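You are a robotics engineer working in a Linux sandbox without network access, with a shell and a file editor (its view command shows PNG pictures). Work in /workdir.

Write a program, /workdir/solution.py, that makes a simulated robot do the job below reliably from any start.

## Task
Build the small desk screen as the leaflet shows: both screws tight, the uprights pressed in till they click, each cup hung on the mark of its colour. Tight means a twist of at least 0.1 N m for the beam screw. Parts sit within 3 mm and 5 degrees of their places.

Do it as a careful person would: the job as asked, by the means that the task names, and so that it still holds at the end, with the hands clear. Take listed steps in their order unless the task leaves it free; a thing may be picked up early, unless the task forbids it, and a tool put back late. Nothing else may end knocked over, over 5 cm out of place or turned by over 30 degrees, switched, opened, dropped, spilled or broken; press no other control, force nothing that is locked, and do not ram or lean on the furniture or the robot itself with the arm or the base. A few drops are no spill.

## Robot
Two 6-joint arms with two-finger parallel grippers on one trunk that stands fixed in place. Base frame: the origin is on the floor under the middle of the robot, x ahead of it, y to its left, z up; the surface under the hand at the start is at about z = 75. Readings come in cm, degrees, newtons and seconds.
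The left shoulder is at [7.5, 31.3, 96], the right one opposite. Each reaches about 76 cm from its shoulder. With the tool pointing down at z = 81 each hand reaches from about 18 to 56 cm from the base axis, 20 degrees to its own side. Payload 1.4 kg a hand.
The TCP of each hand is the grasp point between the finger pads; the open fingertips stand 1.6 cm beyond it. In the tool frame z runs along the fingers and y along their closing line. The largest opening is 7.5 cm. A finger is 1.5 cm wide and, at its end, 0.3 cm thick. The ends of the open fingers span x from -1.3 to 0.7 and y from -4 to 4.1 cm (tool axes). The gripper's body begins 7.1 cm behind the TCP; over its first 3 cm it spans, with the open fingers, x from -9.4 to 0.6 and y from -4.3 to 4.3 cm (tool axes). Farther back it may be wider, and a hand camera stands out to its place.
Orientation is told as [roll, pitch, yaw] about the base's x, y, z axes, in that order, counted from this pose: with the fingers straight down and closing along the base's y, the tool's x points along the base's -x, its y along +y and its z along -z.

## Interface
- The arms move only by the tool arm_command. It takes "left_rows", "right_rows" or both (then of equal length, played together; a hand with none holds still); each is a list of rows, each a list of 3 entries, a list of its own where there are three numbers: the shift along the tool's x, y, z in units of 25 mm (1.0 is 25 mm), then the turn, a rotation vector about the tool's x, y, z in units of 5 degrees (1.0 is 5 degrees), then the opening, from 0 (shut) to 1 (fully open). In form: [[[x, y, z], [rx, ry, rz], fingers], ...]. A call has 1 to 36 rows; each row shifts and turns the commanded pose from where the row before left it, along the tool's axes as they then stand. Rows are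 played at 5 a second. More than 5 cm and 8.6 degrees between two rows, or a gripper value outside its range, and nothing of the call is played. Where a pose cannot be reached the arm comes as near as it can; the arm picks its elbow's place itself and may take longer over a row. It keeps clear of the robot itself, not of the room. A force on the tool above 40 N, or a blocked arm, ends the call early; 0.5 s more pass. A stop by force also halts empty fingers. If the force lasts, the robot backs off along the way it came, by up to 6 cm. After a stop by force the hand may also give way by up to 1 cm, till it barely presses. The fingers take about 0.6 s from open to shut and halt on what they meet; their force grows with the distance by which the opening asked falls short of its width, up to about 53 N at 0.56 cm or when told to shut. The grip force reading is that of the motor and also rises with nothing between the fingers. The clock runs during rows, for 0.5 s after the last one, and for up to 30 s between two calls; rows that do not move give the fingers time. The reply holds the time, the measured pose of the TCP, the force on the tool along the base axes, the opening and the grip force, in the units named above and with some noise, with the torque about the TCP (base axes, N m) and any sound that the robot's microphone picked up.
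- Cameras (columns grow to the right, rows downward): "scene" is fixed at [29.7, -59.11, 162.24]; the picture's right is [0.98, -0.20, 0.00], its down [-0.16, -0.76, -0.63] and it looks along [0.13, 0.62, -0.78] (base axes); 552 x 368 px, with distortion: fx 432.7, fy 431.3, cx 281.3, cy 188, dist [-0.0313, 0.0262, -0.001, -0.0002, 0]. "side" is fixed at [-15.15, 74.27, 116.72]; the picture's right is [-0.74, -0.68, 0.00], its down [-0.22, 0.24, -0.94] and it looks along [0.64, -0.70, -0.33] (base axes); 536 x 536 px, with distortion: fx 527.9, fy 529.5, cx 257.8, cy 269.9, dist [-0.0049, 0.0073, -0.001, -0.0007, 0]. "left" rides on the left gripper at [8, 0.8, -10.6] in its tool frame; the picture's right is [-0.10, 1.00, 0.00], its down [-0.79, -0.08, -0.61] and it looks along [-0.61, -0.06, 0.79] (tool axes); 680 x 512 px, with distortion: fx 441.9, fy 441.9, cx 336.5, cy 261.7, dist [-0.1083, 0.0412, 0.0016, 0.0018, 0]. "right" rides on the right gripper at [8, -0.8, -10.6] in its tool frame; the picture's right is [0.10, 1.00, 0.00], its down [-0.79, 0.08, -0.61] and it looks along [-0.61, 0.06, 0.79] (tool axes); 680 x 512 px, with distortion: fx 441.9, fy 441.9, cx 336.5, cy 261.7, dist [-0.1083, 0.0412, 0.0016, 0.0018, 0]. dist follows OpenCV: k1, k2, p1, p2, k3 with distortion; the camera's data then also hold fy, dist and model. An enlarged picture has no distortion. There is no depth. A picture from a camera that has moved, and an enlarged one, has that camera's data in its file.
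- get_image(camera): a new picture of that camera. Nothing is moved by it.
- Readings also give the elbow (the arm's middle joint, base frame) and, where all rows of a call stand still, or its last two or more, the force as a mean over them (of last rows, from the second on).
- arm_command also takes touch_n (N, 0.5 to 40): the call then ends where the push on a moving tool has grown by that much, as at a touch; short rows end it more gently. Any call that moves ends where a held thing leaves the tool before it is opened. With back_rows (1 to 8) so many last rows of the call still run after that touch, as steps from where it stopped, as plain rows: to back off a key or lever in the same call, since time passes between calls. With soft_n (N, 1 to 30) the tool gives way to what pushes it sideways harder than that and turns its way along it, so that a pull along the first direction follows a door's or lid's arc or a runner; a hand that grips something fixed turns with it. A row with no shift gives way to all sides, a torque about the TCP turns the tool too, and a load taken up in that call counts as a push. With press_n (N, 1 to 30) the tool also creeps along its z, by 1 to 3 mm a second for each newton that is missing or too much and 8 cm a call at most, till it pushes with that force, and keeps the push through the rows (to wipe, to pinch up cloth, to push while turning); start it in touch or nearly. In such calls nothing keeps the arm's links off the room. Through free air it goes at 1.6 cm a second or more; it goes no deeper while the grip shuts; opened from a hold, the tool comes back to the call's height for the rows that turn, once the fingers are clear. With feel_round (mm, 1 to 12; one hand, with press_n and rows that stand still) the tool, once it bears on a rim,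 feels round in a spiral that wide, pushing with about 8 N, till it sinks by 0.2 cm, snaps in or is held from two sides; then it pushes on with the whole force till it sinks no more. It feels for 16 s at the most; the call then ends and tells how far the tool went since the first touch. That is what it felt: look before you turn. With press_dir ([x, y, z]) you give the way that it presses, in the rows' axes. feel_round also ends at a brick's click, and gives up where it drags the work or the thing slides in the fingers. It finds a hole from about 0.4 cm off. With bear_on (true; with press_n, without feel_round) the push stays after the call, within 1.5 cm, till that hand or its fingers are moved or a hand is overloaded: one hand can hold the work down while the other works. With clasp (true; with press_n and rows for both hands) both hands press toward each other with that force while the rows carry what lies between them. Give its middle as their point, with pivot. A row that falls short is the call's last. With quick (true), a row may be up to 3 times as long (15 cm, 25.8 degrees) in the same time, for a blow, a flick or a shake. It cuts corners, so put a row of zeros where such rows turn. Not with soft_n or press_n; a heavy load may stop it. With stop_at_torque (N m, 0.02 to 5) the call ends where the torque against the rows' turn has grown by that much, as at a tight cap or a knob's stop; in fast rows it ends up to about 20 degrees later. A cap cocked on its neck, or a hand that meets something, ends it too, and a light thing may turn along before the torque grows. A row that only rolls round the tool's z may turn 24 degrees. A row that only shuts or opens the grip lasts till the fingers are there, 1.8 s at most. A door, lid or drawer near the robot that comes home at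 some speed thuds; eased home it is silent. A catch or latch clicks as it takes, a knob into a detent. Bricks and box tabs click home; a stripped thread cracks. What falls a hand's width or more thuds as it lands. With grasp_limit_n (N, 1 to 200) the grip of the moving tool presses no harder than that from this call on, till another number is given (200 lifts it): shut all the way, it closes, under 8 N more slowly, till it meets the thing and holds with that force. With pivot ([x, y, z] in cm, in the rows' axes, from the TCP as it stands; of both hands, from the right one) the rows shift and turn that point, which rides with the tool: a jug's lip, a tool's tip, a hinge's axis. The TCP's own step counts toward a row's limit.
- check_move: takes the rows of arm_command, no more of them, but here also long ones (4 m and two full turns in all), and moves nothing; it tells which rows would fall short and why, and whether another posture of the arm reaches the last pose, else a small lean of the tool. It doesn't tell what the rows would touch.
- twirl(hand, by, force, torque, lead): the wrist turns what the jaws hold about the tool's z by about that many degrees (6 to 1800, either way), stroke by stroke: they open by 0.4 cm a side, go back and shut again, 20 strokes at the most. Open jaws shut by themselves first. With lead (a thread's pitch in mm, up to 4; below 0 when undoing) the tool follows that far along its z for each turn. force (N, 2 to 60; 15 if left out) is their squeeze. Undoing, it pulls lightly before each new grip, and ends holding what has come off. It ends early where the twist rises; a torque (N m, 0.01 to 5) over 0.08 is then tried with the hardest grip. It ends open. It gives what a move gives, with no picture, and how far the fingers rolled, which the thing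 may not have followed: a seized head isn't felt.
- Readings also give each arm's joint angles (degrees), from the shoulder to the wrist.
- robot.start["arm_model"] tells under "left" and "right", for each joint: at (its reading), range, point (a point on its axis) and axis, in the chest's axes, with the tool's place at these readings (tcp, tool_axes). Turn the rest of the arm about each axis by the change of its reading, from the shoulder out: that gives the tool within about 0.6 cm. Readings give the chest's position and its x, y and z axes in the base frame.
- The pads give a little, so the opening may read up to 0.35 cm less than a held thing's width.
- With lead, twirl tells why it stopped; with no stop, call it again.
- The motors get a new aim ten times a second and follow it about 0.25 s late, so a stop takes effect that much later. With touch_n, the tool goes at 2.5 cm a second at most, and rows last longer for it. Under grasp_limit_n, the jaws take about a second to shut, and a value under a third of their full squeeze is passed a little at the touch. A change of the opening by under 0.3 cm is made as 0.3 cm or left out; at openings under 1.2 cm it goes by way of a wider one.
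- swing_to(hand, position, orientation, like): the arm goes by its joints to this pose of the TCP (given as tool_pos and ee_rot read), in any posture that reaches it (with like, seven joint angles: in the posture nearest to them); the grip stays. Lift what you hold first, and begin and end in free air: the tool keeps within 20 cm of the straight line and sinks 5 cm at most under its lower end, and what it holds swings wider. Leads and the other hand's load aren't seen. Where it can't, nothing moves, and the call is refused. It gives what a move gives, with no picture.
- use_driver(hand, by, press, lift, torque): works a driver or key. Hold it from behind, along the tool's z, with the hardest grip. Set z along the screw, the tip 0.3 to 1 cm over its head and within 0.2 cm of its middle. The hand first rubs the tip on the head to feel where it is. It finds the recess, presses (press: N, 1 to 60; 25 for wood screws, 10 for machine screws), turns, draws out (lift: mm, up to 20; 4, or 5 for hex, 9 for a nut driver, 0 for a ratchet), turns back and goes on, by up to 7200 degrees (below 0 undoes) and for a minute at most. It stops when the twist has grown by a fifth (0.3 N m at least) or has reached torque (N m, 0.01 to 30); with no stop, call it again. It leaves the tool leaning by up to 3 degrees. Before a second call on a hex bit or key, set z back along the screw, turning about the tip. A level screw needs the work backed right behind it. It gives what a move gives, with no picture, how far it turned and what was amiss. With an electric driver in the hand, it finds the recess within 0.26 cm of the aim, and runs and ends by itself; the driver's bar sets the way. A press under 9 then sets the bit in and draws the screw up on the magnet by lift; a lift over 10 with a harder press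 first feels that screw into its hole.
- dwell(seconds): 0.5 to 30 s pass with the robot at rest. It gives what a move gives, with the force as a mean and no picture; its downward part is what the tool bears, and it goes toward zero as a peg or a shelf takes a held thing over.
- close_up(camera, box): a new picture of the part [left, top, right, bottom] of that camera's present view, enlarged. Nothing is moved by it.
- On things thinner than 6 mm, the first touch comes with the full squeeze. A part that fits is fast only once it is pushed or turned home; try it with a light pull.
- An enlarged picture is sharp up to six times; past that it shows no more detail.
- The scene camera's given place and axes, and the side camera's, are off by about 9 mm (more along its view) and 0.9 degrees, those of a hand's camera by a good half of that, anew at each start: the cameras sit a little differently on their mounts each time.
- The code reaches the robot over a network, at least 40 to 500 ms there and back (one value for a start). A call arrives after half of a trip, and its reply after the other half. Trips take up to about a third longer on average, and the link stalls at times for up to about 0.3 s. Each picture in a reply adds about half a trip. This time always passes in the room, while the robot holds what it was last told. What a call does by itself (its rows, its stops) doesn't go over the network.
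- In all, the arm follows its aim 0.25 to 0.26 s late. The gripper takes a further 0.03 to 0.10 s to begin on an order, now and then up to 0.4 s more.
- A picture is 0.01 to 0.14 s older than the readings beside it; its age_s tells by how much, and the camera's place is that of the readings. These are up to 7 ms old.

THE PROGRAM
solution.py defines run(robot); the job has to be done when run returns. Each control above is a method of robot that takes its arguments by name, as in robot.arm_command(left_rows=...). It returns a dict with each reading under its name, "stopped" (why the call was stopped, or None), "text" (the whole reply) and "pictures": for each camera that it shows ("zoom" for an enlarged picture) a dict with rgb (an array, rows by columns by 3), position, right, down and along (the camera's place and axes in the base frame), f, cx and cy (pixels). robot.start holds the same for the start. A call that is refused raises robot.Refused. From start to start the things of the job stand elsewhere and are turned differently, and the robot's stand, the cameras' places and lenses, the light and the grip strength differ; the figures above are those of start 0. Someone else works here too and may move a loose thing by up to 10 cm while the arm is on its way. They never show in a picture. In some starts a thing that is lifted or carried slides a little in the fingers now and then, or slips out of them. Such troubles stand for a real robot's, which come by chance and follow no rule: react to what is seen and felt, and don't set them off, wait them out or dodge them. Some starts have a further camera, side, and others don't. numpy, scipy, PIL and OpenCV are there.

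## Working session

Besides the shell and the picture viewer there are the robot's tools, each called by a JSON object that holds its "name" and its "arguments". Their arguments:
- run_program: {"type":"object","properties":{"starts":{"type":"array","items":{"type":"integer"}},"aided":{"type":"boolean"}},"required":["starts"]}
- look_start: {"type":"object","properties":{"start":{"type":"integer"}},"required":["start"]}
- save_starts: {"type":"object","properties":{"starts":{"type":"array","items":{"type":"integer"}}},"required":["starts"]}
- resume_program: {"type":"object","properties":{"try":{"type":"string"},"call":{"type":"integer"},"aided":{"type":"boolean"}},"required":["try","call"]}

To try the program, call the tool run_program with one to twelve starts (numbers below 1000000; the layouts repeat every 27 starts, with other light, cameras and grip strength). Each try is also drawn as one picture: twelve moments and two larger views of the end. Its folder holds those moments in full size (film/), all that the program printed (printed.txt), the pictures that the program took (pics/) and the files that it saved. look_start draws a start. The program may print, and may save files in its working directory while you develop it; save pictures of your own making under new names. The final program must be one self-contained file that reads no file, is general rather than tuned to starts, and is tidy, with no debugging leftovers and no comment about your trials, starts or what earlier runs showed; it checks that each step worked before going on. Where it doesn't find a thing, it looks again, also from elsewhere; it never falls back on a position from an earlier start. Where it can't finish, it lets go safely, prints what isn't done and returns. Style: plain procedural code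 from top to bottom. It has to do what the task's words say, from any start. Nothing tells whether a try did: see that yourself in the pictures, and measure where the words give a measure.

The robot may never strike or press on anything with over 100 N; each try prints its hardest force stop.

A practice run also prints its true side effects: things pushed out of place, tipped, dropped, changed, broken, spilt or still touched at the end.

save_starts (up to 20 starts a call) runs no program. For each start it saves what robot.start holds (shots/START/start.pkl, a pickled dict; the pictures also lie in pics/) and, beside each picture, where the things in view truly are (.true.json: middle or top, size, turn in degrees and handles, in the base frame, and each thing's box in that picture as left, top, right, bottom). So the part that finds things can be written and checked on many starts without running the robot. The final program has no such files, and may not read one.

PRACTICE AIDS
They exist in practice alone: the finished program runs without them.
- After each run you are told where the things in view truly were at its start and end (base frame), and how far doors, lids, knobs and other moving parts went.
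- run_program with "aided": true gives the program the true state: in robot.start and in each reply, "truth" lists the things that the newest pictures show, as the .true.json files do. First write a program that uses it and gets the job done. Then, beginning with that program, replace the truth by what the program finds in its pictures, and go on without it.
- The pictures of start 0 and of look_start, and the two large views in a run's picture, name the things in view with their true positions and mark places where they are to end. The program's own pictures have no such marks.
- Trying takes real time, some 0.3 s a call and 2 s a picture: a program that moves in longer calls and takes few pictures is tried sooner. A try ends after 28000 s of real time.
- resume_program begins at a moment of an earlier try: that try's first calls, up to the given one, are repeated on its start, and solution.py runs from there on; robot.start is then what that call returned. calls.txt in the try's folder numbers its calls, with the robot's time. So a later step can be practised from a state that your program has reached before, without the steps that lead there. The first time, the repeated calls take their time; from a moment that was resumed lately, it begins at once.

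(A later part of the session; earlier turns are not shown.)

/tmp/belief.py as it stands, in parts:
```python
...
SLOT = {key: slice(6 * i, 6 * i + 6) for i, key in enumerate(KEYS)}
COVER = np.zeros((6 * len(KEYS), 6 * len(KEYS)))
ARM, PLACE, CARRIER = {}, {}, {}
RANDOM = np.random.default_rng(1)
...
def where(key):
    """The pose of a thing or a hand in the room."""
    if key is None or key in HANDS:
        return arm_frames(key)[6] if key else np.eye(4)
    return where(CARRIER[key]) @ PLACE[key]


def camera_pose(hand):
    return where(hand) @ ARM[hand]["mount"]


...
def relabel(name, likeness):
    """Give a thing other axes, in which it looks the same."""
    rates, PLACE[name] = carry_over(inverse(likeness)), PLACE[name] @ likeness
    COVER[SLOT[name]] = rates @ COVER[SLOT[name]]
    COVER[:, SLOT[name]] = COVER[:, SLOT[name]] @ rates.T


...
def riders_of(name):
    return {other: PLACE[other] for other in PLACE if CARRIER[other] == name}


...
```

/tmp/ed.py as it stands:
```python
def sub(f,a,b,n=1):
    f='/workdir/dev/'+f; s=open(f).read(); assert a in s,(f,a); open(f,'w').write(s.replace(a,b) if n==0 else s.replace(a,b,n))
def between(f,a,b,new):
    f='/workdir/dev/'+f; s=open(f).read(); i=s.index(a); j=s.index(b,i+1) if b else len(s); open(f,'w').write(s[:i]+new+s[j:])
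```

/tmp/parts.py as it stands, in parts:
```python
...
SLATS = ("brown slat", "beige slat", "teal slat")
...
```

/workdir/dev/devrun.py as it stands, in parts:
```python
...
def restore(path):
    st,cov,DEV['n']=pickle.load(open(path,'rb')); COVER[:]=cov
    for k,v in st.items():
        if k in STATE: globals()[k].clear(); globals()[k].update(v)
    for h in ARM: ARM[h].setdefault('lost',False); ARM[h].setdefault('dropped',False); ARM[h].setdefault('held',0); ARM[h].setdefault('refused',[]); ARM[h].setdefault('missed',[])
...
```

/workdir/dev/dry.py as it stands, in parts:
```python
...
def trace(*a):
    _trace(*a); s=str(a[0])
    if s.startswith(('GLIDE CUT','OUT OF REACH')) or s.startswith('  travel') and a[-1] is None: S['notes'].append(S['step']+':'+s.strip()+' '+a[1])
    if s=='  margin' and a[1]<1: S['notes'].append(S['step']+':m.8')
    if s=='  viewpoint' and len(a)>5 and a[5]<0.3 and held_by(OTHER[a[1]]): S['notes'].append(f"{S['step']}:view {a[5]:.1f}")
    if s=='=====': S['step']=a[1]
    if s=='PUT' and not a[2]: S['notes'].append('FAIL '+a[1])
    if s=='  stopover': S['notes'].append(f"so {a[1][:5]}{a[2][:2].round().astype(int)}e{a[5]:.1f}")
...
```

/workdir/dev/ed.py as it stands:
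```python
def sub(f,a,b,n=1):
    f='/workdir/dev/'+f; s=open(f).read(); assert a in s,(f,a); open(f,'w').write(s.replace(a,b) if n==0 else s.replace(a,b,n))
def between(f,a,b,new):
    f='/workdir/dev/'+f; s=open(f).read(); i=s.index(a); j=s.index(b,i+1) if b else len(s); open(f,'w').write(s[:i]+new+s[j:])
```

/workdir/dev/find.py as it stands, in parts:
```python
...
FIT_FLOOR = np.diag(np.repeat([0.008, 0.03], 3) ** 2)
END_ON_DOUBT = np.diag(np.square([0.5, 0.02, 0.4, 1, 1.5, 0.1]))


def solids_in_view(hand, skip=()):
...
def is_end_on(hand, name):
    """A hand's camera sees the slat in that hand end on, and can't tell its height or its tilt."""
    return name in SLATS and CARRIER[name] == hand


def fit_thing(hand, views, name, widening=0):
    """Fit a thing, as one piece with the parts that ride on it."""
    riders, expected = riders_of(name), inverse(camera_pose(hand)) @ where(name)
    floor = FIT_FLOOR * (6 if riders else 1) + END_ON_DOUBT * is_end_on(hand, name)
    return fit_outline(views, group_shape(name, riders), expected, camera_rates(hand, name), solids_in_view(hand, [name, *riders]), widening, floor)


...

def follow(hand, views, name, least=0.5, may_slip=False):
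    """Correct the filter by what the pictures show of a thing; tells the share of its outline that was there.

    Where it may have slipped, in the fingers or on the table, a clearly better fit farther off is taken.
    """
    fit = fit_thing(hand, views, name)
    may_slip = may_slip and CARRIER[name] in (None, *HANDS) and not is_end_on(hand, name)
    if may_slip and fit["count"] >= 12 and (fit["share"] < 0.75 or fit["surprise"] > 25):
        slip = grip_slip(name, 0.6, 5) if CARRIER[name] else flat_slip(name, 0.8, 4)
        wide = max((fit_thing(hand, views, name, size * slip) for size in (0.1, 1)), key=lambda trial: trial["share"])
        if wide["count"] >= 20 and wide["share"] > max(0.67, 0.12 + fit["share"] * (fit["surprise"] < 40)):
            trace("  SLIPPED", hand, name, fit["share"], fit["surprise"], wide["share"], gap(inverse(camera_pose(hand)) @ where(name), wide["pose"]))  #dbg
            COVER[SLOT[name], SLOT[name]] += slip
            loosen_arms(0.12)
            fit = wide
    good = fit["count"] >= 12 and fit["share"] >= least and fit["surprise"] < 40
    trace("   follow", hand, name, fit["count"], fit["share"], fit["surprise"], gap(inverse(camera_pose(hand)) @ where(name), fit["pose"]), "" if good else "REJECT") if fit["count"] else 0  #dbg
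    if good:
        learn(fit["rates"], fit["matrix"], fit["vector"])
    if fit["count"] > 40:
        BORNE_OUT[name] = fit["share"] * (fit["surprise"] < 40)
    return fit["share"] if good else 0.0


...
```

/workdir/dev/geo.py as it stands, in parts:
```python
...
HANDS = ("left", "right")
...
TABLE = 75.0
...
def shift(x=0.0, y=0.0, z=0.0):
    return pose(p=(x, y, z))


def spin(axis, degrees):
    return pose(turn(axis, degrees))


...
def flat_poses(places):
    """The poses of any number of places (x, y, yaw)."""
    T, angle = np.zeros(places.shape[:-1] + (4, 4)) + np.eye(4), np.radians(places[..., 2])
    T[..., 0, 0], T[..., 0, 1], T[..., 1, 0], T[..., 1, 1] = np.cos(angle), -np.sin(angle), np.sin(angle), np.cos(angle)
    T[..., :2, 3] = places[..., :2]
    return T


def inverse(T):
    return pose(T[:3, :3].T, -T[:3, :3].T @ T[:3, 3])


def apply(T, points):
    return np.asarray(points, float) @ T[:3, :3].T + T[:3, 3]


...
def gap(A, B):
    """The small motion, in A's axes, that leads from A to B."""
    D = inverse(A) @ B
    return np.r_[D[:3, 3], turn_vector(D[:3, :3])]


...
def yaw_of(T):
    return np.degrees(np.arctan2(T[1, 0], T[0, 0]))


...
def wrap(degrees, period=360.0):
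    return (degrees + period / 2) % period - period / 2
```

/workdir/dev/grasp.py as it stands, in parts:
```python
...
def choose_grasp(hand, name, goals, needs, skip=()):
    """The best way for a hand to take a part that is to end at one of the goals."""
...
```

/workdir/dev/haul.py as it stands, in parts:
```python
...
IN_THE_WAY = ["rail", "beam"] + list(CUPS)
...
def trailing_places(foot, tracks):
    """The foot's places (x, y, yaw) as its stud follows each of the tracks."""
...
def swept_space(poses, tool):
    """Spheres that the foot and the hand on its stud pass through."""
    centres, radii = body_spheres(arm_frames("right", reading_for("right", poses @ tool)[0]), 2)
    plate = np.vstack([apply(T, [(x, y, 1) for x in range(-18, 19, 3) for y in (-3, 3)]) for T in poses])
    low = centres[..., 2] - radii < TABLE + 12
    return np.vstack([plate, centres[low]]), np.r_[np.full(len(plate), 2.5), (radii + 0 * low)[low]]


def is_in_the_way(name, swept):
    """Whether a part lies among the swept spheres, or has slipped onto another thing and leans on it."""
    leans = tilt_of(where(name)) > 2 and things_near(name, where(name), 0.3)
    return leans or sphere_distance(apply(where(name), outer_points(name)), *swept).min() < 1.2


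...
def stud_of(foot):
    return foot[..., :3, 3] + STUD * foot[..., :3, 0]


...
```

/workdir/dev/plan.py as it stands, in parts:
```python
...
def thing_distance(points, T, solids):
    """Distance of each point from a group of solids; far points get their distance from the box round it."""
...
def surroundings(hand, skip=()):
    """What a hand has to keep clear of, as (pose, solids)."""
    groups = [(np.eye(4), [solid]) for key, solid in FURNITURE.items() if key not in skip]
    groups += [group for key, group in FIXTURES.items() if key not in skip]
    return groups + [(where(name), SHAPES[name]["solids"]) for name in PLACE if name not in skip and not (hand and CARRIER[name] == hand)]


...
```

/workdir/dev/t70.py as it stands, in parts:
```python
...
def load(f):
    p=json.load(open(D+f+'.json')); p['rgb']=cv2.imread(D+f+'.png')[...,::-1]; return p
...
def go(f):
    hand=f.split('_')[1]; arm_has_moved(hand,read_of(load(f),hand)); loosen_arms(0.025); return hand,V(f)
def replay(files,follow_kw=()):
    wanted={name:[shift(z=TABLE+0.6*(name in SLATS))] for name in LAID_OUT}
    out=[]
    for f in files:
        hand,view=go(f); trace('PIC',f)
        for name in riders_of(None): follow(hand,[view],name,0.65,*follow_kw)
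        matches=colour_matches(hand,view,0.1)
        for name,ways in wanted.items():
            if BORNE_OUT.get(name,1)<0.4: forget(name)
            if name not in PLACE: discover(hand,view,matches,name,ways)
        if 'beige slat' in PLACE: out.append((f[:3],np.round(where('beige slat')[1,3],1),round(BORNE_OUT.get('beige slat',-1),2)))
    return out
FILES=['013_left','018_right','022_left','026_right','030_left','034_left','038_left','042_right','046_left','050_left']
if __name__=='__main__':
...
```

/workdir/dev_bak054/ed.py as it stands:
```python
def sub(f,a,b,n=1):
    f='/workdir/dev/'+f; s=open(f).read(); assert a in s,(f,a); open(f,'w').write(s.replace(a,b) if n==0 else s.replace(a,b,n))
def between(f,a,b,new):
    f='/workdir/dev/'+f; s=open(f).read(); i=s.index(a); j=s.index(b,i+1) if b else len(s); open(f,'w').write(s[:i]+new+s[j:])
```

```bash
cd /workdir/dev; cat > t73.py <<'EOF'
from offl import *
import re,haul
st=[]
for d in sorted(glob.glob('/workdir/runs/04[2-4]_*')+glob.glob('/workdir/runs/054_*')):
    cur=[]
    for l in open(d+'/trace.txt'):
        m=re.match(r'  haul \[(\S+) (\S+)\] (\S+)',l)
        if m: cur.append([float(x) for x in m.groups()])
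        elif l.startswith('  haul plan'):
            if len(cur)>=3: st.append((np.array(cur),near))
            cur=[]; near=float(l.split()[-1])
print(len(st))
for L in (18,22,25,28,31,35,40):
    haul.TRAIL=L; e=[]
    for s,near in st:
        if near<1.5: continue
        P=flat_poses(s); end=trailing_places(P[0],stud_of(P[1:])[:,:2])[-1]
        e.append(wrap(s[-1,2]-end[2],360))
    e=np.array(e); print(L,len(e),e.mean().round(1),e.std().round(1),np.percentile(e,[5,50,95]))
EOF
python3 t73.py; grep -n "^TRAIL" -B3 old*/*.py ../dev_bak*/haul.py 2>/dev/null | grep TRAIL | head
```

```text
170
18 137 7.1 3.0 [ 1.33  8.07 10.69]
22 137 4.0 2.1 [-0.01  4.42  7.19]
25 137 2.3 1.7 [-0.49  2.32  5.37]
28 137 0.9 1.5 [-1.29  0.69  3.86]
31 137 -0.2 1.4 [-2.36 -0.54  2.57]
35 137 -1.4 1.5 [-3.56 -1.78  1.42]
40 137 -2.7 1.6 [-4.73 -3.15  0.39]
old035/haul.py-3-# Pulled by one stud, the foot trails like a cart whose axle lies TRAIL behind that stud.
old035/haul.py:5:TRAIL = 18.0
old036/haul.py-3-# Pulled by one stud, the foot trails like a cart whose axle lies TRAIL behind that stud.
old036/haul.py:5:TRAIL = 18.0
old037/haul.py-3-# Pulled by one stud, the foot trails like a cart whose axle lies TRAIL behind that stud.
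old037/haul.py:5:TRAIL = 18.0
../dev_bak040/haul.py-3-# Pulled by one stud, the foot trails like a cart whose axle lies TRAIL behind that stud.
../dev_bak040/haul.py:5:TRAIL = 18.0
../dev_bak042/haul.py-3-# Pulled by one stud, the foot trails like a cart whose axle lies TRAIL behind that stud.
../dev_bak042/haul.py:5:TRAIL = 18.0
```

```bash
cd /workdir/dev; cat haul.py | sed -n 1,40p; cat > t74.py <<'EOF'
from offl import *
import haul,os,sys
cv2.setNumThreads(1)
runs={}
for d in sorted(glob.glob('/workdir/runs/04[0-4]_*')+glob.glob('/workdir/runs/054_*')):
    if os.path.exists(d+'/cp_haul.pkl'): runs.setdefault(int(d.split('start')[1])%27,[]).append(d)
if __name__=='__main__':
    for k in sorted(runs):
        o=[]
        for d in runs[k]:
            restore(d+'/cp_survey.pkl'); a={n:where(n) for n in IN_THE_WAY}
            restore(d+'/cp_haul.pkl'); F=where('foot')
            o.append('(%.1f %.1f %.0f %s)'%(*F[:2,3],yaw_of(F),''.join(n[0] for n in IN_THE_WAY if n in PLACE and np.linalg.norm((a[n]-where(n))[:2,3])>2)))
        print(k,*o)
EOF
python3 t74.py
```

```text
from handle import *
# ---------------------------------------------------------------- bringing the foot within reach
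# Pulled by one stud, the foot trails like a cart whose axle lies TRAIL behind that stud.

TRAIL = 18.0
SITE, SITE_ROOM = np.array([39.5, 1.0, -145.0]), np.array([2.5, 3.0, 14.0])
IN_THE_WAY = ["rail", "beam"] + list(CUPS)
SCREEN = [box((-21, -8, 0), (21, 8, 1)), box((-21, -3, 0), (21, 3, 22))]


def trailing_places(foot, tracks):
    """The foot's places (x, y, yaw) as its stud follows each of the tracks."""
    axle, places = apply(foot, (STUD - TRAIL, 0, 0))[:2], []
    for stud in np.moveaxis(tracks, -2, 0):
        along = unit(stud - axle)
        axle = stud - TRAIL * along
        places.append(np.concatenate([stud - STUD * along, np.degrees(np.arctan2(along[..., 1:], along[..., :1]))], -1))
    return np.stack(places, -2)


def plan_haul(skip):
    """Places through which the foot can be pulled to the building site, clear of the things that stay."""
    foot = where("foot")
    start, part = stud_of(foot)[:2], np.linspace(0, 1, 25)[1:, None]
    ends = stud_of(flat_poses(SITE))[:2] + RANDOM.normal(size=(1500, 1, 2)) * 3.5
    bends = RANDOM.normal(size=(1500, 1, 2)) * np.linalg.norm(ends - start, axis=-1, keepdims=True) / 6
    places = trailing_places(foot, start + (ends - start) * part + 4 * part * (1 - part) * bends)
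    cost = (((places[:, -1] - SITE) / SITE_ROOM) ** 2).sum(1) + (bends[:, 0] ** 2).sum(1) / 20
    places, cost = places[np.argsort(cost)[:200]], np.sort(cost)[:200]
    rim = [(x, y, 0.5) for x in np.linspace(-17, 17, 12) for y in (-5, 5)] + [(x, y, 0.5) for x in (-19, 19) for y in (-2, 2)]
    poses = shift(z=TABLE) @ flat_poses(places[:, 1::2])
    points = np.array(rim) @ poses[..., :3, :3].swapaxes(-1, -2) + poses[..., None, :3, 3]
    nearest = np.min([thing_distance(points, *group).min(-1) for group in surroundings("right", skip + ["foot", "table", "leaflet", "screwdriver"])], 0)
    cost += 3 * np.maximum(2.5 - nearest.min(1), 0) ** 2 + 10 * np.maximum(1.2 - nearest.min(1), 0) + np.maximum(4 - nearest[:, -1], 0) ** 2
    cost += np.maximum(21 - points[:, -1, :24, 0].min(1), 0) ** 2
    trace("  haul plan", places[cost.argmin(), -1], cost.min(), nearest[cost.argmin()].min())  #dbg
    return shift(z=TABLE) @ flat_poses(places[cost.argmin()])


def swept_space(poses, tool):
0 (38.7 2.6 -131 rbp) (39.0 3.1 -130 rbp) (38.1 2.2 -140 rbp) (39.1 2.6 -138 rbp)
1 (39.8 1.2 -133 rbp) (38.4 1.5 -146 rbp) (38.7 1.8 -143 rbp) (39.4 1.3 -139 rbp)
2 (39.3 2.8 -136 rbp) (39.0 2.5 -137 rbp) (39.0 2.3 -136 rbp)
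3 (38.9 2.4 -133 rbp) (39.3 2.4 -133 rbp) (38.7 2.7 -133 rbp)
4 (38.8 2.7 -137 rbp) (40.2 2.2 -137 rbp) (39.7 2.4 -138 rbp)
5 (39.1 2.1 -141 rbp) (39.2 2.2 -137 rbp)
6 (38.6 2.9 -133 rbp) (39.3 2.6 -140 rbp) (38.8 2.6 -138 rbp)
7 (38.9 1.5 -138 rbp) (37.9 2.7 -137 rbp) (38.1 2.8 -139 rbp) (38.9 2.7 -134 rbp)
8 (39.6 2.2 -138 rbp) (39.2 2.0 -138 rbp) (37.2 3.3 -137 rbp)
9 (37.3 2.3 -135 rbpc) (38.3 2.0 -140 rbpc) (38.3 2.2 -137 rbpc)
10 (38.2 3.0 -133 rbp) (37.9 2.7 -127 rbp) (38.8 2.8 -137 rbp)
11 (38.4 1.7 -133 rbp) (38.8 1.4 -140 rbp)
12 (38.8 2.6 -145 rbp) (38.2 1.5 -140 rbp)
13 (38.3 1.8 -138 rbp) (39.2 2.5 -135 rbp) (39.0 2.9 -140 rbp)
14 (38.0 2.4 -134 rbp) (39.1 1.9 -139 rbp) (39.3 2.4 -137 rbp)
15 (38.2 1.6 -133 rbp) (37.5 1.8 -142 rbp)
16 (38.8 1.2 -142 rbp) (38.1 1.0 -141 rbp)
17 (38.5 1.6 -139 rbpc) (38.9 1.8 -138 rbpc)
18 (38.6 1.1 -140 rbp) (38.8 1.4 -139 rbp)
19 (37.9 2.3 -140 rbp) (39.2 2.6 -135 rbp) (38.0 2.1 -136 rbp) (39.5 2.2 -132 rbp)
24 (39.5 2.7 -138 rbp)
25 (39.5 1.8 -138 rbp)
26 (38.5 2.3 -138 rbp)
```

```bash
cd /workdir/dev; cat > t75.py <<'EOF'
from t74 import *
OLD=haul.plan_haul
P=dict(keep=200,bend=20,sumw=0)
def plan(skip):
    foot = where("foot")
    start, part = stud_of(foot)[:2], np.linspace(0, 1, 25)[1:, None]
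    ends = stud_of(flat_poses(haul.SITE))[:2] + RANDOM.normal(size=(1500, 1, 2)) * 3.5
    bends = RANDOM.normal(size=(1500, 1, 2)) * np.linalg.norm(ends - start, axis=-1, keepdims=True) / 6
    places = trailing_places(foot, start + (ends - start) * part + 4 * part * (1 - part) * bends)
    cost = (((places[:, -1] - haul.SITE) / haul.SITE_ROOM) ** 2).sum(1) + (bends[:, 0] ** 2).sum(1) / P['bend']
    places, cost = places[np.argsort(cost)[:P['keep']]], np.sort(cost)[:P['keep']]
    rim = [(x, y, 0.5) for x in np.linspace(-17, 17, 12) for y in (-5, 5)] + [(x, y, 0.5) for x in (-19, 19) for y in (-2, 2)]
    poses = shift(z=TABLE) @ flat_poses(places[:, 1::2])
    points = np.array(rim) @ poses[..., :3, :3].swapaxes(-1, -2) + poses[..., None, :3, 3]
    nearest = np.min([thing_distance(points, *group).min(-1) for group in surroundings("right", skip + ["foot", "table", "leaflet", "screwdriver"])], 0)
    cost += 3 * np.maximum(2.5 - nearest.min(1), 0) ** 2 + 10 * np.maximum(1.2 - nearest.min(1), 0) + np.maximum(4 - nearest[:, -1], 0) ** 2
    cost += P['sumw']*np.maximum(1.2-nearest,0).sum(1)
    cost += np.maximum(21 - points[:, -1, :24, 0].min(1), 0) ** 2
    return shift(z=TABLE) @ flat_poses(places[cost.argmin()])
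RIM=np.array([(x,y,0.5) for x in np.linspace(-16,16,33) for y in (-5,5)]+[(x,y,0.5) for x in (-17,17) for y in np.linspace(-4,4,9)])
def sd2(T,pts):
    q=abs(apply(inverse(T),pts)[:,:2])-[9.26,4.02]
    return (np.linalg.norm(np.maximum(q,0),axis=1)+np.minimum(q.max(1),0)).min()
def sim(d,L,site,room):
    haul.SITE=np.array(site,float); haul.SITE_ROOM=np.array(room,float); haul.TRAIL=L
    restore(d+'/cp_survey.pkl'); keep={n:PLACE[n].copy() for n in ('foot','block')}
    poses=np.vstack([where('foot')[None],plan(IN_THE_WAY)])
    swept=swept_space(poses,choose_grasp('right','foot',poses[-1:],(0,0),IN_THE_WAY)['tool'])
    way=[n for n in IN_THE_WAY if is_in_the_way(n,swept)]
    ylow=stud_of(poses)[:,1].min()
    worst=9; other=9
    for k in range(10):
        haul.TRAIL=L
        poses=plan(way); lengths=np.linalg.norm(stud_of(poses)-stud_of(where('foot')),axis=1)
        if lengths[-1]<2: break
        poses=poses[lengths<0.01+lengths[-1]/np.ceil(lengths[-1]/13)]
        track=stud_of(poses)[:,:2]; track=track+np.linspace(0,1,len(track))[:,None]*RANDOM.normal(size=2)*0.6
        haul.TRAIL=30+RANDOM.normal()*3
        real=shift(z=TABLE)@flat_poses(trailing_places(where('foot'),track))
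        worst=min(worst,*(sd2(where('block'),apply(T,RIM)) for T in real))
        other=min(other,*(thing_distance(apply(T,RIM),*g).min() for T in real for g in surroundings('right',way+['foot','table','block'])))
        PLACE['foot']=real[-1]
    F=where('foot')
    return ''.join(n[0] for n in way),*F[:2,3],yaw_of(F),worst,other,ylow,k
VAR={'old':(18,(39.5,1,-145),(2.5,3,14),dict(keep=200,bend=20,sumw=0)),
     'a':(30,(39.5,1,-145),(2.5,3,14),dict(keep=200,bend=20,sumw=0)),
     'b':(30,(39,1.5,-141),(2,2.5,10),dict(keep=400,bend=20,sumw=0)),
     'c':(30,(39,1.5,-141),(2,2.5,10),dict(keep=400,bend=40,sumw=3))}
def one(a):
    v,k=a; L,site,room,p=VAR[v]; P.update(p)
    return v,k,sim(runs[k][-1],L,site,room)
if __name__=='__main__':
    from multiprocessing import Pool
    vs=sys.argv[1].split(','); ks=[int(x) for x in sys.argv[2].split(',')] if len(sys.argv)>2 else sorted(runs)
    res={(v,k):r for v,k,r in Pool(2).map(one,[(v,k) for k in ks for v in vs])}
    for k in ks: print('%2d'%k,' | '.join('%-5s %.1f %4.1f %.0f b%4.1f o%4.1f y%5.1f %d'%res[v,k] for v in vs))
EOF
time OMP_NUM_THREADS=1 OPENBLAS_NUM_THREADS=1 python3 t75.py old,a,b,c
```

```text
 0 rbp   39.5  1.8 -141 b 1.6 o 0.7 y -4.9 3 | rbp   39.8  1.3 -142 b 3.7 o-0.1 y -5.5 3 | rbp   38.9  1.4 -140 b 2.6 o 0.7 y -6.2 3 | rbp   39.2  1.4 -139 b 3.8 o-0.0 y -5.2 3
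 1 rbp   38.4  0.8 -137 b-1.5 o-0.1 y -5.8 5 | rbpc  41.0  0.5 -142 b 1.5 o-0.5 y -9.9 3 | rbpc  41.2  1.3 -147 b 2.1 o-0.5 y-10.3 3 | rbpc  39.6  0.3 -139 b 1.9 o-0.5 y-11.3 3
 2 rbp   39.0  3.2 -136 b 1.0 o 2.1 y -5.1 3 | rbpc  39.6  0.8 -135 b 2.5 o-0.0 y -9.0 3 | rbpc  38.9  2.1 -137 b 2.6 o-0.5 y -9.0 3 | rbpc  38.8  1.8 -142 b 2.6 o-0.2 y -9.3 3
 3 rbp   39.8  1.5 -143 b 2.6 o 0.1 y -5.1 3 | rbp   39.3  1.3 -143 b 2.8 o-0.1 y -6.7 3 | rbp   38.8  1.7 -141 b 2.7 o 0.3 y -7.2 3 | rbp   39.2  1.4 -139 b 2.8 o 0.2 y -7.0 3
 4 rbp   38.3  1.6 -141 b 0.8 o 1.2 y -4.9 3 | rbpc  39.8  0.4 -139 b 2.9 o-0.2 y -7.3 3 | rbp   39.1 -0.1 -145 b 3.1 o-0.3 y -6.7 3 | rbpc  39.1  1.3 -136 b 3.0 o-0.5 y -8.0 3
 5 rbp   38.8  0.6 -140 b 0.6 o 0.2 y -6.5 3 | rbpc  39.8  0.8 -145 b 1.8 o-0.5 y -9.9 4 | rbpc  39.5  0.3 -141 b 2.3 o-0.5 y -9.9 3 | rbpc  40.2 -0.2 -139 b 2.4 o-0.5 y -9.2 3
 6 rbp   39.3  1.7 -138 b 4.9 o 0.9 y -4.8 3 | rbp   39.1  1.4 -138 b 5.6 o 0.9 y -6.1 3 | rbp   39.1  1.5 -145 b 5.7 o 0.8 y -5.0 3 | rbp   37.9  1.7 -140 b 5.6 o 0.9 y -5.9 3
 7 rbp   38.1  3.7 -141 b 1.4 o 1.3 y -4.0 4 | rbpc  39.2  1.7 -140 b 3.4 o 0.2 y -7.0 3 | rbpc  38.7  1.8 -144 b 3.4 o 0.6 y -7.3 3 | rbpc  37.9  0.1 -142 b 3.3 o 0.3 y -8.2 3
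 8 rbp   38.7  2.5 -138 b 1.9 o 1.5 y -3.5 3 | rbp   39.6  0.4 -141 b 4.3 o-0.2 y -7.1 3 | rbp   39.3  0.5 -140 b 4.3 o-0.0 y -7.2 3 | rbp   40.3  1.0 -142 b 4.3 o-0.2 y -7.4 3
 9 rbpc  39.2  1.6 -138 b-0.2 o 1.3 y -6.1 3 | rbpc  39.5  1.0 -141 b 0.5 o 0.2 y -9.1 4 | rbpc  39.5  0.9 -149 b 2.0 o-0.5 y -9.0 3 | rbpc  38.3  1.2 -143 b 1.4 o-0.5 y-11.0 3
10 rbp   39.1  2.9 -137 b 0.7 o 0.8 y -4.6 3 | rbpc  39.4  1.0 -138 b 2.3 o 0.4 y -6.7 3 | rbpc  38.1  1.0 -140 b 2.0 o 0.7 y -6.9 3 | rbpc  38.9  0.6 -141 b 2.6 o 0.5 y -7.9 3
11 rbp   39.4  1.7 -138 b 2.1 o 0.9 y -5.5 4 | rbpc  40.5  0.3 -140 b 3.7 o-0.2 y -9.0 3 | rbpc  40.0 -0.1 -139 b 3.7 o-0.5 y -8.3 3 | rbpc  40.4 -0.1 -144 b 3.8 o-0.5 y -8.8 3
12 rbp   39.9  1.5 -142 b 2.9 o-0.5 y -5.2 3 | rbp   40.0  1.4 -142 b 3.4 o-0.5 y -7.5 3 | rbp   39.7  1.3 -145 b 3.5 o-0.5 y -7.4 3 | rbpc  39.2  1.4 -140 b 3.4 o-0.5 y -8.6 3
13 rbp   39.6  4.0 -137 b 3.7 o 0.7 y -4.1 3 | rbp   38.4  0.2 -141 b 6.2 o 0.5 y -6.8 3 | rbp   39.5  0.2 -139 b 6.2 o 0.6 y -6.8 3 | rbpc  38.9  1.0 -141 b 6.3 o 0.3 y -6.8 3
14 rbp   38.0  0.9 -139 b 0.5 o 1.0 y -4.4 4 | rbp   39.2  1.9 -141 b 2.2 o 0.7 y -6.8 3 | rbp   38.0  1.7 -140 b 2.0 o 0.8 y -6.6 3 | rbpc  38.2  1.6 -140 b 2.2 o 0.2 y -8.2 3
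15 rbp   39.2  1.7 -140 b-1.9 o 1.3 y -2.9 3 | rbpc  39.1  1.3 -147 b 0.8 o-0.5 y-10.0 4 | rbpc  39.7  0.8 -147 b 1.7 o-0.5 y-10.8 4 | rbpc  39.1  0.6 -147 b 0.7 o-0.5 y-11.5 4
16 rbp   37.7  0.6 -142 b-2.3 o-0.1 y -4.4 3 | rbp   38.3  0.1 -141 b-1.5 o-0.5 y -9.0 4 | rbpc  38.5 -1.2 -149 b 0.6 o-0.5 y-11.5 4 | rbpc  38.5 -1.4 -148 b 0.0 o-0.5 y-12.4 4
17 rbpc  39.2  2.2 -139 b 1.6 o 1.3 y -4.1 3 | rbpc  38.5  1.3 -141 b 3.3 o 0.1 y -6.1 3 | rbpc  38.3  1.1 -138 b 3.3 o 0.2 y -6.1 3 | rbpc  37.7  1.3 -137 b 3.2 o 0.3 y -7.1 3
18 rbp   38.5  0.7 -138 b 4.8 o 1.1 y -3.6 3 | rbp   40.6  0.2 -142 b 5.5 o-0.2 y -9.2 3 | rbp   39.8 -0.5 -138 b 5.6 o-0.5 y -8.5 3 | rbp   40.1  1.5 -143 b 5.7 o-0.5 y -9.8 3
19 rbp   39.4  2.4 -137 b 2.7 o 0.5 y -5.4 3 | rbp   39.1 -0.1 -144 b 3.1 o-0.3 y -7.1 3 | rbp   40.5  0.3 -142 b 3.1 o-0.2 y -6.5 3 | rbpc  39.4  0.9 -142 b 3.1 o-0.4 y -7.8 4
24 rbp   38.6  2.9 -140 b 2.0 o 1.6 y -3.5 4 | rbp   39.7  1.2 -136 b 4.6 o 0.3 y -6.6 3 | rbp   38.8  0.9 -138 b 4.2 o 0.8 y -6.5 3 | rbp   39.5  0.5 -137 b 4.6 o 0.3 y -6.8 3
25 rbp   38.5  1.0 -138 b 1.9 o 1.4 y -4.9 3 | rbp   39.6 -0.2 -138 b 4.0 o 0.8 y -8.5 3 | rbp   40.5  0.8 -139 b 4.3 o-0.2 y -8.0 4 | rbp   39.5  0.8 -139 b 4.3 o-0.1 y -9.4 3
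26 rbp   38.1  2.8 -144 b 3.0 o 0.1 y -4.5 4 | rbp   40.4  0.3 -136 b 3.7 o 0.2 y -9.8 3 | rbp   41.2  0.2 -139 b 3.9 o-0.5 y -9.3 4 | rbpc  39.8 -1.2 -142 b 4.3 o-0.5 y-11.6 4
real	0m43.459s
user	1m9.120s
sys	0m15.488s
```

```bash
cd /workdir/dev; python3 - <<'EOF'
import json,glob
S={}
for d in sorted(glob.glob('/workdir/shots/*')):
    st=int(d.split('/')[-1]); 
    for f in glob.glob(d+'/pics/*.true.json')+glob.glob(d+'/*.true.json'):
        t=json.load(open(f)); t=t.get('things',t) if isinstance(t,dict) else t
        for x in t:
            if 'screwdriver' in x['name']: S.setdefault(st%27,x)
for k in sorted(S): print(k,{a:b for a,b in S[k].items() if a in('centre','size','yaw')})
EOF
sed -i "s/3 \* np.maximum(2.5 - nearest.min(1), 0) \*\* 2 + 10 \* np.maximum(1.2 - nearest.min(1), 0)/3 * np.maximum(P.get('m',2.5) - nearest.min(1), 0) ** 2 + 10 * np.maximum(P.get('m2',1.2) - nearest.min(1), 0)/" t75.py
sed -i "s/^def one(a):/VAR.update(d=(30,(38.7,2.2,-137),(2,2.5,10),dict(keep=400,bend=20,sumw=0,m=2.5,m2=1.2)),e=(30,(38.7,2.2,-137),(2,2.5,10),dict(keep=400,bend=20,sumw=0,m=1.5,m2=0.8)),f=(30,(38.7,2.2,-137),(2,2.5,10),dict(keep=400,bend=10,sumw=2,m=1.5,m2=0.8)))\ndef one(a):/; s/P.update(p)/P.clear(); P.update(p)/" t75.py
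time OMP_NUM_THREADS=1 OPENBLAS_NUM_THREADS=1 python3 t75.py old,d,e,f
```

```text
3 {'centre': [63.9, -29.4, 76.5], 'size': [20.4, 3.4, 3.1], 'yaw': -81.0}
5 {'centre': [59.4, -28.6, 76.5], 'size': [20.4, 3.4, 3.1], 'yaw': -95.0}
15 {'centre': [61.6, -28.9, 76.5], 'size': [20.4, 3.4, 3.1], 'yaw': -86.0}
19 {'centre': [61.9, -26.5, 76.5], 'size': [20.4, 3.4, 3.1], 'yaw': -87.0}
24 {'centre': [62.7, -27.5, 76.5], 'size': [20.4, 3.4, 3.1], 'yaw': -103.0}
 0 rbp   39.5  1.8 -141 b 1.6 o 0.7 y -4.9 3 | rbp   39.8  1.6 -141 b 3.6 o 0.1 y -5.4 3 | rbp   39.1  1.2 -138 b 2.6 o 0.7 y -6.4 3 | rbp   39.3  1.6 -139 b 3.7 o 0.4 y -5.1 3
 1 rbp   38.4  0.8 -137 b-1.5 o-0.1 y -5.8 5 | rbpc  41.1  0.6 -141 b 1.6 o-0.5 y -9.0 3 | rbpc  40.7  1.0 -144 b 1.8 o-0.5 y -9.2 3 | rbpc  39.8  0.2 -138 b 0.5 o-0.5 y -9.6 3
 2 rbp   39.0  3.2 -136 b 1.0 o 2.1 y -5.1 3 | rbpc  39.4  1.8 -136 b 2.5 o-0.0 y -8.2 3 | rbpc  38.8  2.6 -135 b 2.1 o 0.9 y -4.6 3 | rbpc  38.7  2.4 -139 b 2.0 o 1.4 y -5.2 3
 3 rbp   39.8  1.5 -143 b 2.6 o 0.1 y -5.1 3 | rbp   39.2  1.7 -141 b 2.8 o-0.1 y -5.5 3 | rbp   38.8  2.0 -140 b 1.4 o 0.7 y -4.6 3 | rbp   39.0  1.6 -138 b 2.7 o 0.6 y -4.4 3
 4 rbp   38.3  1.6 -141 b 0.8 o 1.2 y -4.9 3 | rbpc  39.8  0.6 -139 b 3.1 o-0.5 y -7.2 3 | rbp   39.2  0.2 -144 b 2.6 o 0.1 y -6.6 3 | rbp   38.7  0.7 -133 b 2.0 o 0.0 y -6.8 3
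 5 rbp   38.8  0.6 -140 b 0.6 o 0.2 y -6.5 3 | rbpc  40.1  0.9 -143 b 1.8 o-0.5 y -9.8 4 | rbpc  39.8  0.7 -139 b 1.7 o-0.5 y -8.1 3 | rbpc  40.1  1.2 -141 b 1.6 o-0.4 y -8.8 4
 6 rbp   39.3  1.7 -138 b 4.9 o 0.9 y -4.8 3 | rbp   39.2  2.5 -139 b 5.6 o 0.9 y -4.0 3 | rbp   39.2  1.9 -144 b 5.6 o 0.9 y -4.8 3 | rbp   38.1  2.9 -137 b 4.5 o 1.0 y -4.7 3
 7 rbp   38.1  3.7 -141 b 1.4 o 1.3 y -4.0 4 | rbpc  39.3  1.8 -140 b 3.4 o 0.3 y -7.0 3 | rbpc  39.1  1.8 -141 b 3.4 o 0.6 y -7.2 3 | rbp   38.1  0.2 -142 b 3.3 o 0.2 y -6.2 3
 8 rbp   38.7  2.5 -138 b 1.9 o 1.5 y -3.5 3 | rbp   39.6  0.5 -140 b 4.3 o-0.4 y -6.7 3 | rbp   40.2  1.2 -138 b 4.2 o 0.0 y -6.2 3 | rbp   39.1  1.0 -142 b 4.1 o 0.2 y -6.5 4
 9 rbpc  39.7  1.1 -140 b 0.4 o 1.2 y -5.4 3 | rbpc  39.8  2.0 -142 b 1.8 o-0.5 y -9.7 3 | rbpc  39.4  1.5 -146 b 1.7 o-0.2 y -8.7 3 | rbpc  38.6  1.5 -141 b 0.7 o-0.1 y -9.9 3
10 rbp   39.1  2.9 -137 b 0.7 o 0.8 y -4.6 3 | rbpc  39.0  1.2 -138 b 2.1 o 0.7 y -6.1 3 | rbpc  38.3  1.4 -139 b 1.1 o 0.7 y -6.1 3 | rbpc  38.3  0.9 -140 b 2.2 o 0.7 y -5.4 3
11 rbp   39.4  1.7 -138 b 2.1 o 0.9 y -5.5 4 | rbp   40.2  0.4 -140 b 3.7 o-0.2 y -8.4 3 | rbp   40.1  0.2 -138 b 3.6 o 0.1 y -6.9 3 | rbp   40.8  0.8 -139 b 3.2 o 0.3 y -6.4 3
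12 rbp   39.9  1.5 -142 b 2.9 o-0.5 y -5.2 3 | rbp   39.2  0.8 -141 b 3.3 o-0.5 y -6.9 3 | rbp   39.9  1.7 -145 b 3.5 o-0.5 y -7.2 3 | rbp   39.3  1.7 -138 b 2.8 o-0.3 y -6.8 3
13 rbp   39.6  4.0 -137 b 3.7 o 0.7 y -4.1 3 | rbp   37.9  0.4 -142 b 6.1 o 0.8 y -6.7 3 | rbp   39.5  0.9 -140 b 6.2 o 0.6 y -6.6 3 | rbp   39.8  0.8 -135 b 6.1 o 0.6 y -7.1 3
14 rbp   38.0  0.9 -139 b 0.5 o 1.0 y -4.4 4 | rbp   39.2  2.0 -140 b 2.2 o 0.6 y -6.7 3 | rbp   38.2  1.2 -138 b 1.6 o 0.8 y -5.5 3 | rbp   38.3  1.8 -140 b 1.8 o 0.7 y -5.2 3
15 rbp   39.2  0.7 -138 b-1.7 o 1.3 y -3.6 4 | rbpc  39.0 -0.7 -143 b 0.6 o-0.5 y-10.4 4 | rbpc  39.8  1.0 -144 b 1.2 o-0.5 y -9.2 4 | rbpc  39.8  1.8 -146 b 1.0 o-0.5 y -9.5 4
16 rbp   37.9  1.9 -145 b-3.3 o 0.5 y -4.9 4 | rbp   38.2  0.3 -139 b-2.3 o-0.2 y -8.3 3 | rbp   38.9  0.1 -143 b-0.8 o-0.5 y -9.0 3 | rbp   37.9 -1.6 -145 b 0.6 o-0.5 y -9.0 3
17 rbpc  39.2  2.2 -139 b 1.6 o 1.3 y -4.1 3 | rbpc  38.4  1.9 -138 b 2.9 o 0.4 y -5.3 3 | rbpc  38.4  1.3 -138 b 3.0 o 0.6 y -5.1 3 | rbpc  37.7  1.7 -135 b 2.4 o 0.7 y -4.4 3
18 rbp   38.5  0.7 -138 b 4.8 o 1.1 y -3.6 3 | rbp   40.6  0.4 -141 b 5.5 o-0.2 y -9.1 3 | rbp   39.9 -0.3 -138 b 5.2 o 0.4 y -7.1 3 | rbp   40.4  1.6 -140 b 5.1 o 0.4 y -5.8 3
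19 rbp   39.4  2.4 -137 b 2.7 o 0.5 y -5.4 3 | rbp   38.9  0.3 -145 b 3.1 o-0.3 y -7.0 3 | rbp   40.2  0.3 -141 b 3.0 o-0.1 y -6.4 3 | rbp   41.5  2.2 -136 b 2.7 o 0.6 y -6.9 3
24 rbp   38.2  1.9 -136 b 2.4 o 1.6 y -3.6 3 | rbp   38.9  0.6 -144 b 4.3 o 0.7 y -5.7 3 | rbp   38.3  1.4 -135 b 4.4 o 1.0 y -6.5 3 | rbp   39.3  0.4 -133 b 4.0 o 1.4 y -6.1 4
25 rbp   38.5  1.0 -138 b 1.9 o 1.4 y -4.9 3 | rbp   39.6  0.0 -137 b 4.1 o 0.5 y -7.7 3 | rbp   39.3  0.9 -140 b 4.3 o-0.2 y -7.8 3 | rbp   39.2 -0.2 -136 b 3.9 o 1.1 y -8.2 3
26 rbp   37.6  1.8 -141 b 2.7 o 0.1 y -5.1 4 | rbp   41.2  0.4 -137 b 3.9 o-0.5 y -9.9 3 | rbp   40.0  0.9 -144 b 4.1 o 0.1 y -9.9 3 | rbp   40.7 -0.2 -139 b 3.9 o-0.5 y -9.0 3
real	0m52.852s
user	1m20.670s
sys	0m19.316s
```

```bash
cd /workdir/dev; python3 - <<'EOF'
import ed
ed.sub('find.py','''def fit_thing(hand, views, name, widening=0):
    """Fit a thing, as one piece with the parts that ride on it."""
    riders, expected = riders_of(name), inverse(camera_pose(hand)) @ where(name)
''','''def fit_thing(hand, views, name, widening=0, along=0):
    """Fit a thing, as one piece with the parts that ride on it, near its place or that far along its length."""
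    riders, expected = riders_of(name), inverse(camera_pose(hand)) @ where(name) @ shift(along)
''')
ed.sub('find.py','''def follow(hand, views, name, least=0.5, may_slip=False):
''','''def find_ends(hand, views, name, fit):
    """A slat's long edges fit anywhere along its line: move the belief to where an end fits too, if that is clearly better."""
    trials = [fit_thing(hand, views, name, LENGTHWISE_DOUBT, along) for along in LENGTHWISE_STEPS]
    best = max(trials, key=lambda trial: trial["share"] * (trial["matrix"][0, 0] > 500))
    along = gap(inverse(camera_pose(hand)) @ where(name), best["pose"])[0]
    trace("  ends", hand, name, fit["count"], fit["share"], "best", along, best["count"], best["share"], best["matrix"][0, 0], best["surprise"])  #dbg
    if best["share"] < max(0.85, fit["share"] + 0.1) or best["matrix"][0, 0] < 500 or abs(along) < 1.8:
        return fit
    trace("  SLID", hand, name, along)  #dbg
    relabel(name, shift(along))
    COVER[SLOT[name], SLOT[name]] += LENGTHWISE_DOUBT
    return fit_thing(hand, views, name)


def follow(hand, views, name, least=0.5, may_slip=False):
''')
ed.sub('find.py','''    may_slip = may_slip and CARRIER[name] in (None, *HANDS) and not is_end_on(hand, name)
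    if may_slip and fit["count"] >= 12''','''    loose = CARRIER[name] in (None, *HANDS) and not is_end_on(hand, name)
    if loose and name in SLATS and fit["count"] > 40 and fit["share"] < 0.88:
        fit = find_ends(hand, views, name, fit)
    if loose and may_slip and fit["count"] >= 12''')
ed.sub('find.py','''END_ON_DOUBT = np.diag(np.square([0.5, 0.02, 0.4, 1, 1.5, 0.1]))
''','''END_ON_DOUBT = np.diag(np.square([0.5, 0.02, 0.4, 1, 1.5, 0.1]))
LENGTHWISE_DOUBT, LENGTHWISE_STEPS = np.diag([0.6 ** 2, 0, 0, 0, 0, 0]), np.r_[-10:-2:1.5, 2.5:11:1.5]
''')
EOF
cat > t76.py <<'EOF'
from t70 import *
import copy,time
cv2.setNumThreads(1)
class W:
    def write(s,x):
        if ('beige' in x and 'follow' in x) or 'ends' in x or 'SLID' in x: print('     ',x.rstrip()[:150])
    def flush(s): pass
start(); replay(FILES)
snap=copy.deepcopy((ARM,PLACE,CARRIER)),COVER.copy()
def back():
    for d,s in zip((ARM,PLACE,CARRIER),copy.deepcopy(snap[0])): d.clear(); d.update(s)
    COVER[:]=snap[1]
true=where('beige slat'); true=true@spin(Z,180*(true[1,0]>0))
for f in ['013_left','022_left','030_left','034_left','038_left','046_left','050_left']:
    o=[]
    for err in (0,-9,-6,-3,2.2,4,6.5,9):
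        back(); PLACE['beige slat']=true@shift(err)
        hand,view=go(f); TRACE[:]=[]
        for n in riders_of(None):
            if n!='beige slat': follow(hand,[view],n,0.65)
        t=time.time(); sh=follow(hand,[view],'beige slat',0.65)
        o.append('%4.1f>%4.1f (%.2f %.1fs)'%(err,gap(true,where('beige slat'))[0],sh,time.time()-t))
    print(f,*o)
EOF
time OMP_NUM_THREADS=1 python3 t76.py
```

```text
013_left  0.0>-0.0 (0.92 0.0s) -9.0>-9.0 (0.00 0.0s) -6.0>-6.0 (0.00 0.0s) -3.0>-3.0 (0.00 0.0s)  2.2> 2.2 (0.00 0.3s)  4.0> 4.0 (0.00 0.3s)  6.5> 6.5 (0.00 0.3s)  9.0> 9.0 (0.00 0.4s)
022_left  0.0> 0.1 (0.96 0.0s) -9.0>-8.9 (0.90 0.0s) -6.0>-5.9 (0.85 0.5s) -3.0>-2.9 (0.85 0.5s)  2.2> 2.3 (0.86 0.6s)  4.0> 4.1 (0.87 0.5s)  6.5> 6.6 (0.76 0.5s)  9.0> 9.1 (0.65 0.5s)
030_left  0.0> 0.0 (1.00 0.0s) -9.0> 0.0 (1.00 0.5s) -6.0> 0.0 (1.00 0.5s) -3.0> 0.0 (1.00 0.5s)  2.2>-0.0 (1.00 0.5s)  4.0> 4.0 (0.91 0.0s)  6.5>-0.0 (1.00 0.5s)  9.0>-0.0 (1.00 0.4s)
034_left  0.0>-0.0 (0.98 0.0s) -9.0> 0.0 (0.98 0.7s) -6.0> 0.0 (0.98 0.7s) -3.0> 0.0 (0.98 0.6s)  2.2>-0.0 (0.98 0.6s)  4.0>-0.0 (0.98 0.5s)  6.5>-0.0 (0.98 0.5s)  9.0>-0.0 (0.98 0.4s)
038_left  0.0> 0.0 (0.97 0.0s) -9.0> 0.0 (0.97 0.8s) -6.0> 0.0 (0.97 0.7s) -3.0> 0.0 (0.97 0.7s)  2.2> 0.0 (0.97 0.6s)  4.0> 0.0 (0.97 0.6s)  6.5> 0.0 (0.97 0.6s)  9.0> 9.0 (0.88 0.0s)
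046_left  0.0> 0.0 (0.97 0.0s) -9.0> 0.0 (0.97 0.7s) -6.0> 0.0 (0.97 0.7s) -3.0> 0.0 (0.97 0.7s)  2.2> 0.0 (0.97 0.8s)  4.0> 0.0 (0.97 0.8s)  6.5> 0.0 (0.97 0.8s)  9.0> 0.0 (0.97 0.7s)
050_left  0.0> 0.0 (0.99 0.0s) -9.0> 0.0 (0.99 0.5s) -6.0> 0.0 (0.99 0.5s) -3.0> 0.0 (0.99 0.5s)  2.2> 0.0 (0.99 0.4s)  4.0> 0.0 (0.99 0.4s)  6.5> 6.5 (0.00 0.0s)  9.0> 9.0 (0.00 0.0s)
real	0m51.294s
user	0m51.114s
sys	0m0.140s
```

```bash
cd /workdir; ls; cmp solution.py final_054.py && echo same; ls dev | head -150; wc -l dev/*.py | tail -1; wc -l solution.py
```

```text
__pycache__
dev
dev_bak040
dev_bak042
dev_bak044
dev_bak046
dev_bak054
final_046.py
final_054.py
pics
runs
shots
solution.py
start0
same
belief.py
build.py
cal1.py
cal2.py
cal3.py
cal4.py
cal5.py
cal6.py
cal7.py
cal8.py
cal9.py
devlib.py
devrun.py
dry.py
e1.py
ed.py
find.py
fing.pkl
geo.py
grasp.py
handle.py
haul.py
kin.pkl
kin.py
lay.py
look.py
map.py
mate.py
mg
mk.py
mont.py
move.py
off.py
offl.py
old
old035
old036
old037
ortho.py
parts.py
plan.py
screw.py
see.py
shapes.py
steps.py
survey.py
t1.py
t10.py
t11.py
t12.py
t13.py
t14.py
t15.py
t16.py
t17.py
t18.py
t19.py
t2.py
t20.py
t21.py
t22.py
t23.py
t24.py
t3.py
t30.py
t31.py
t4.py
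t40.py
t41.py
t42.py
t5.py
t50.py
t51.py
t52.py
t53.py
t54.py
t55.py
t56.py
t57.py
t58.py
t59.py
t6.py
t60.py
t61.py
t62.py
t63.py
t7.py
t70.py
t71.py
t72.py
t73.py
t74.py
t75.py
t76.py
t8.py
t9.py
trace0.py
tv
unused.py
x1.py
x2.py
x3.py
x4.py
x5.py
x6.py
x7.py
  4396 total
2649 solution.py
```

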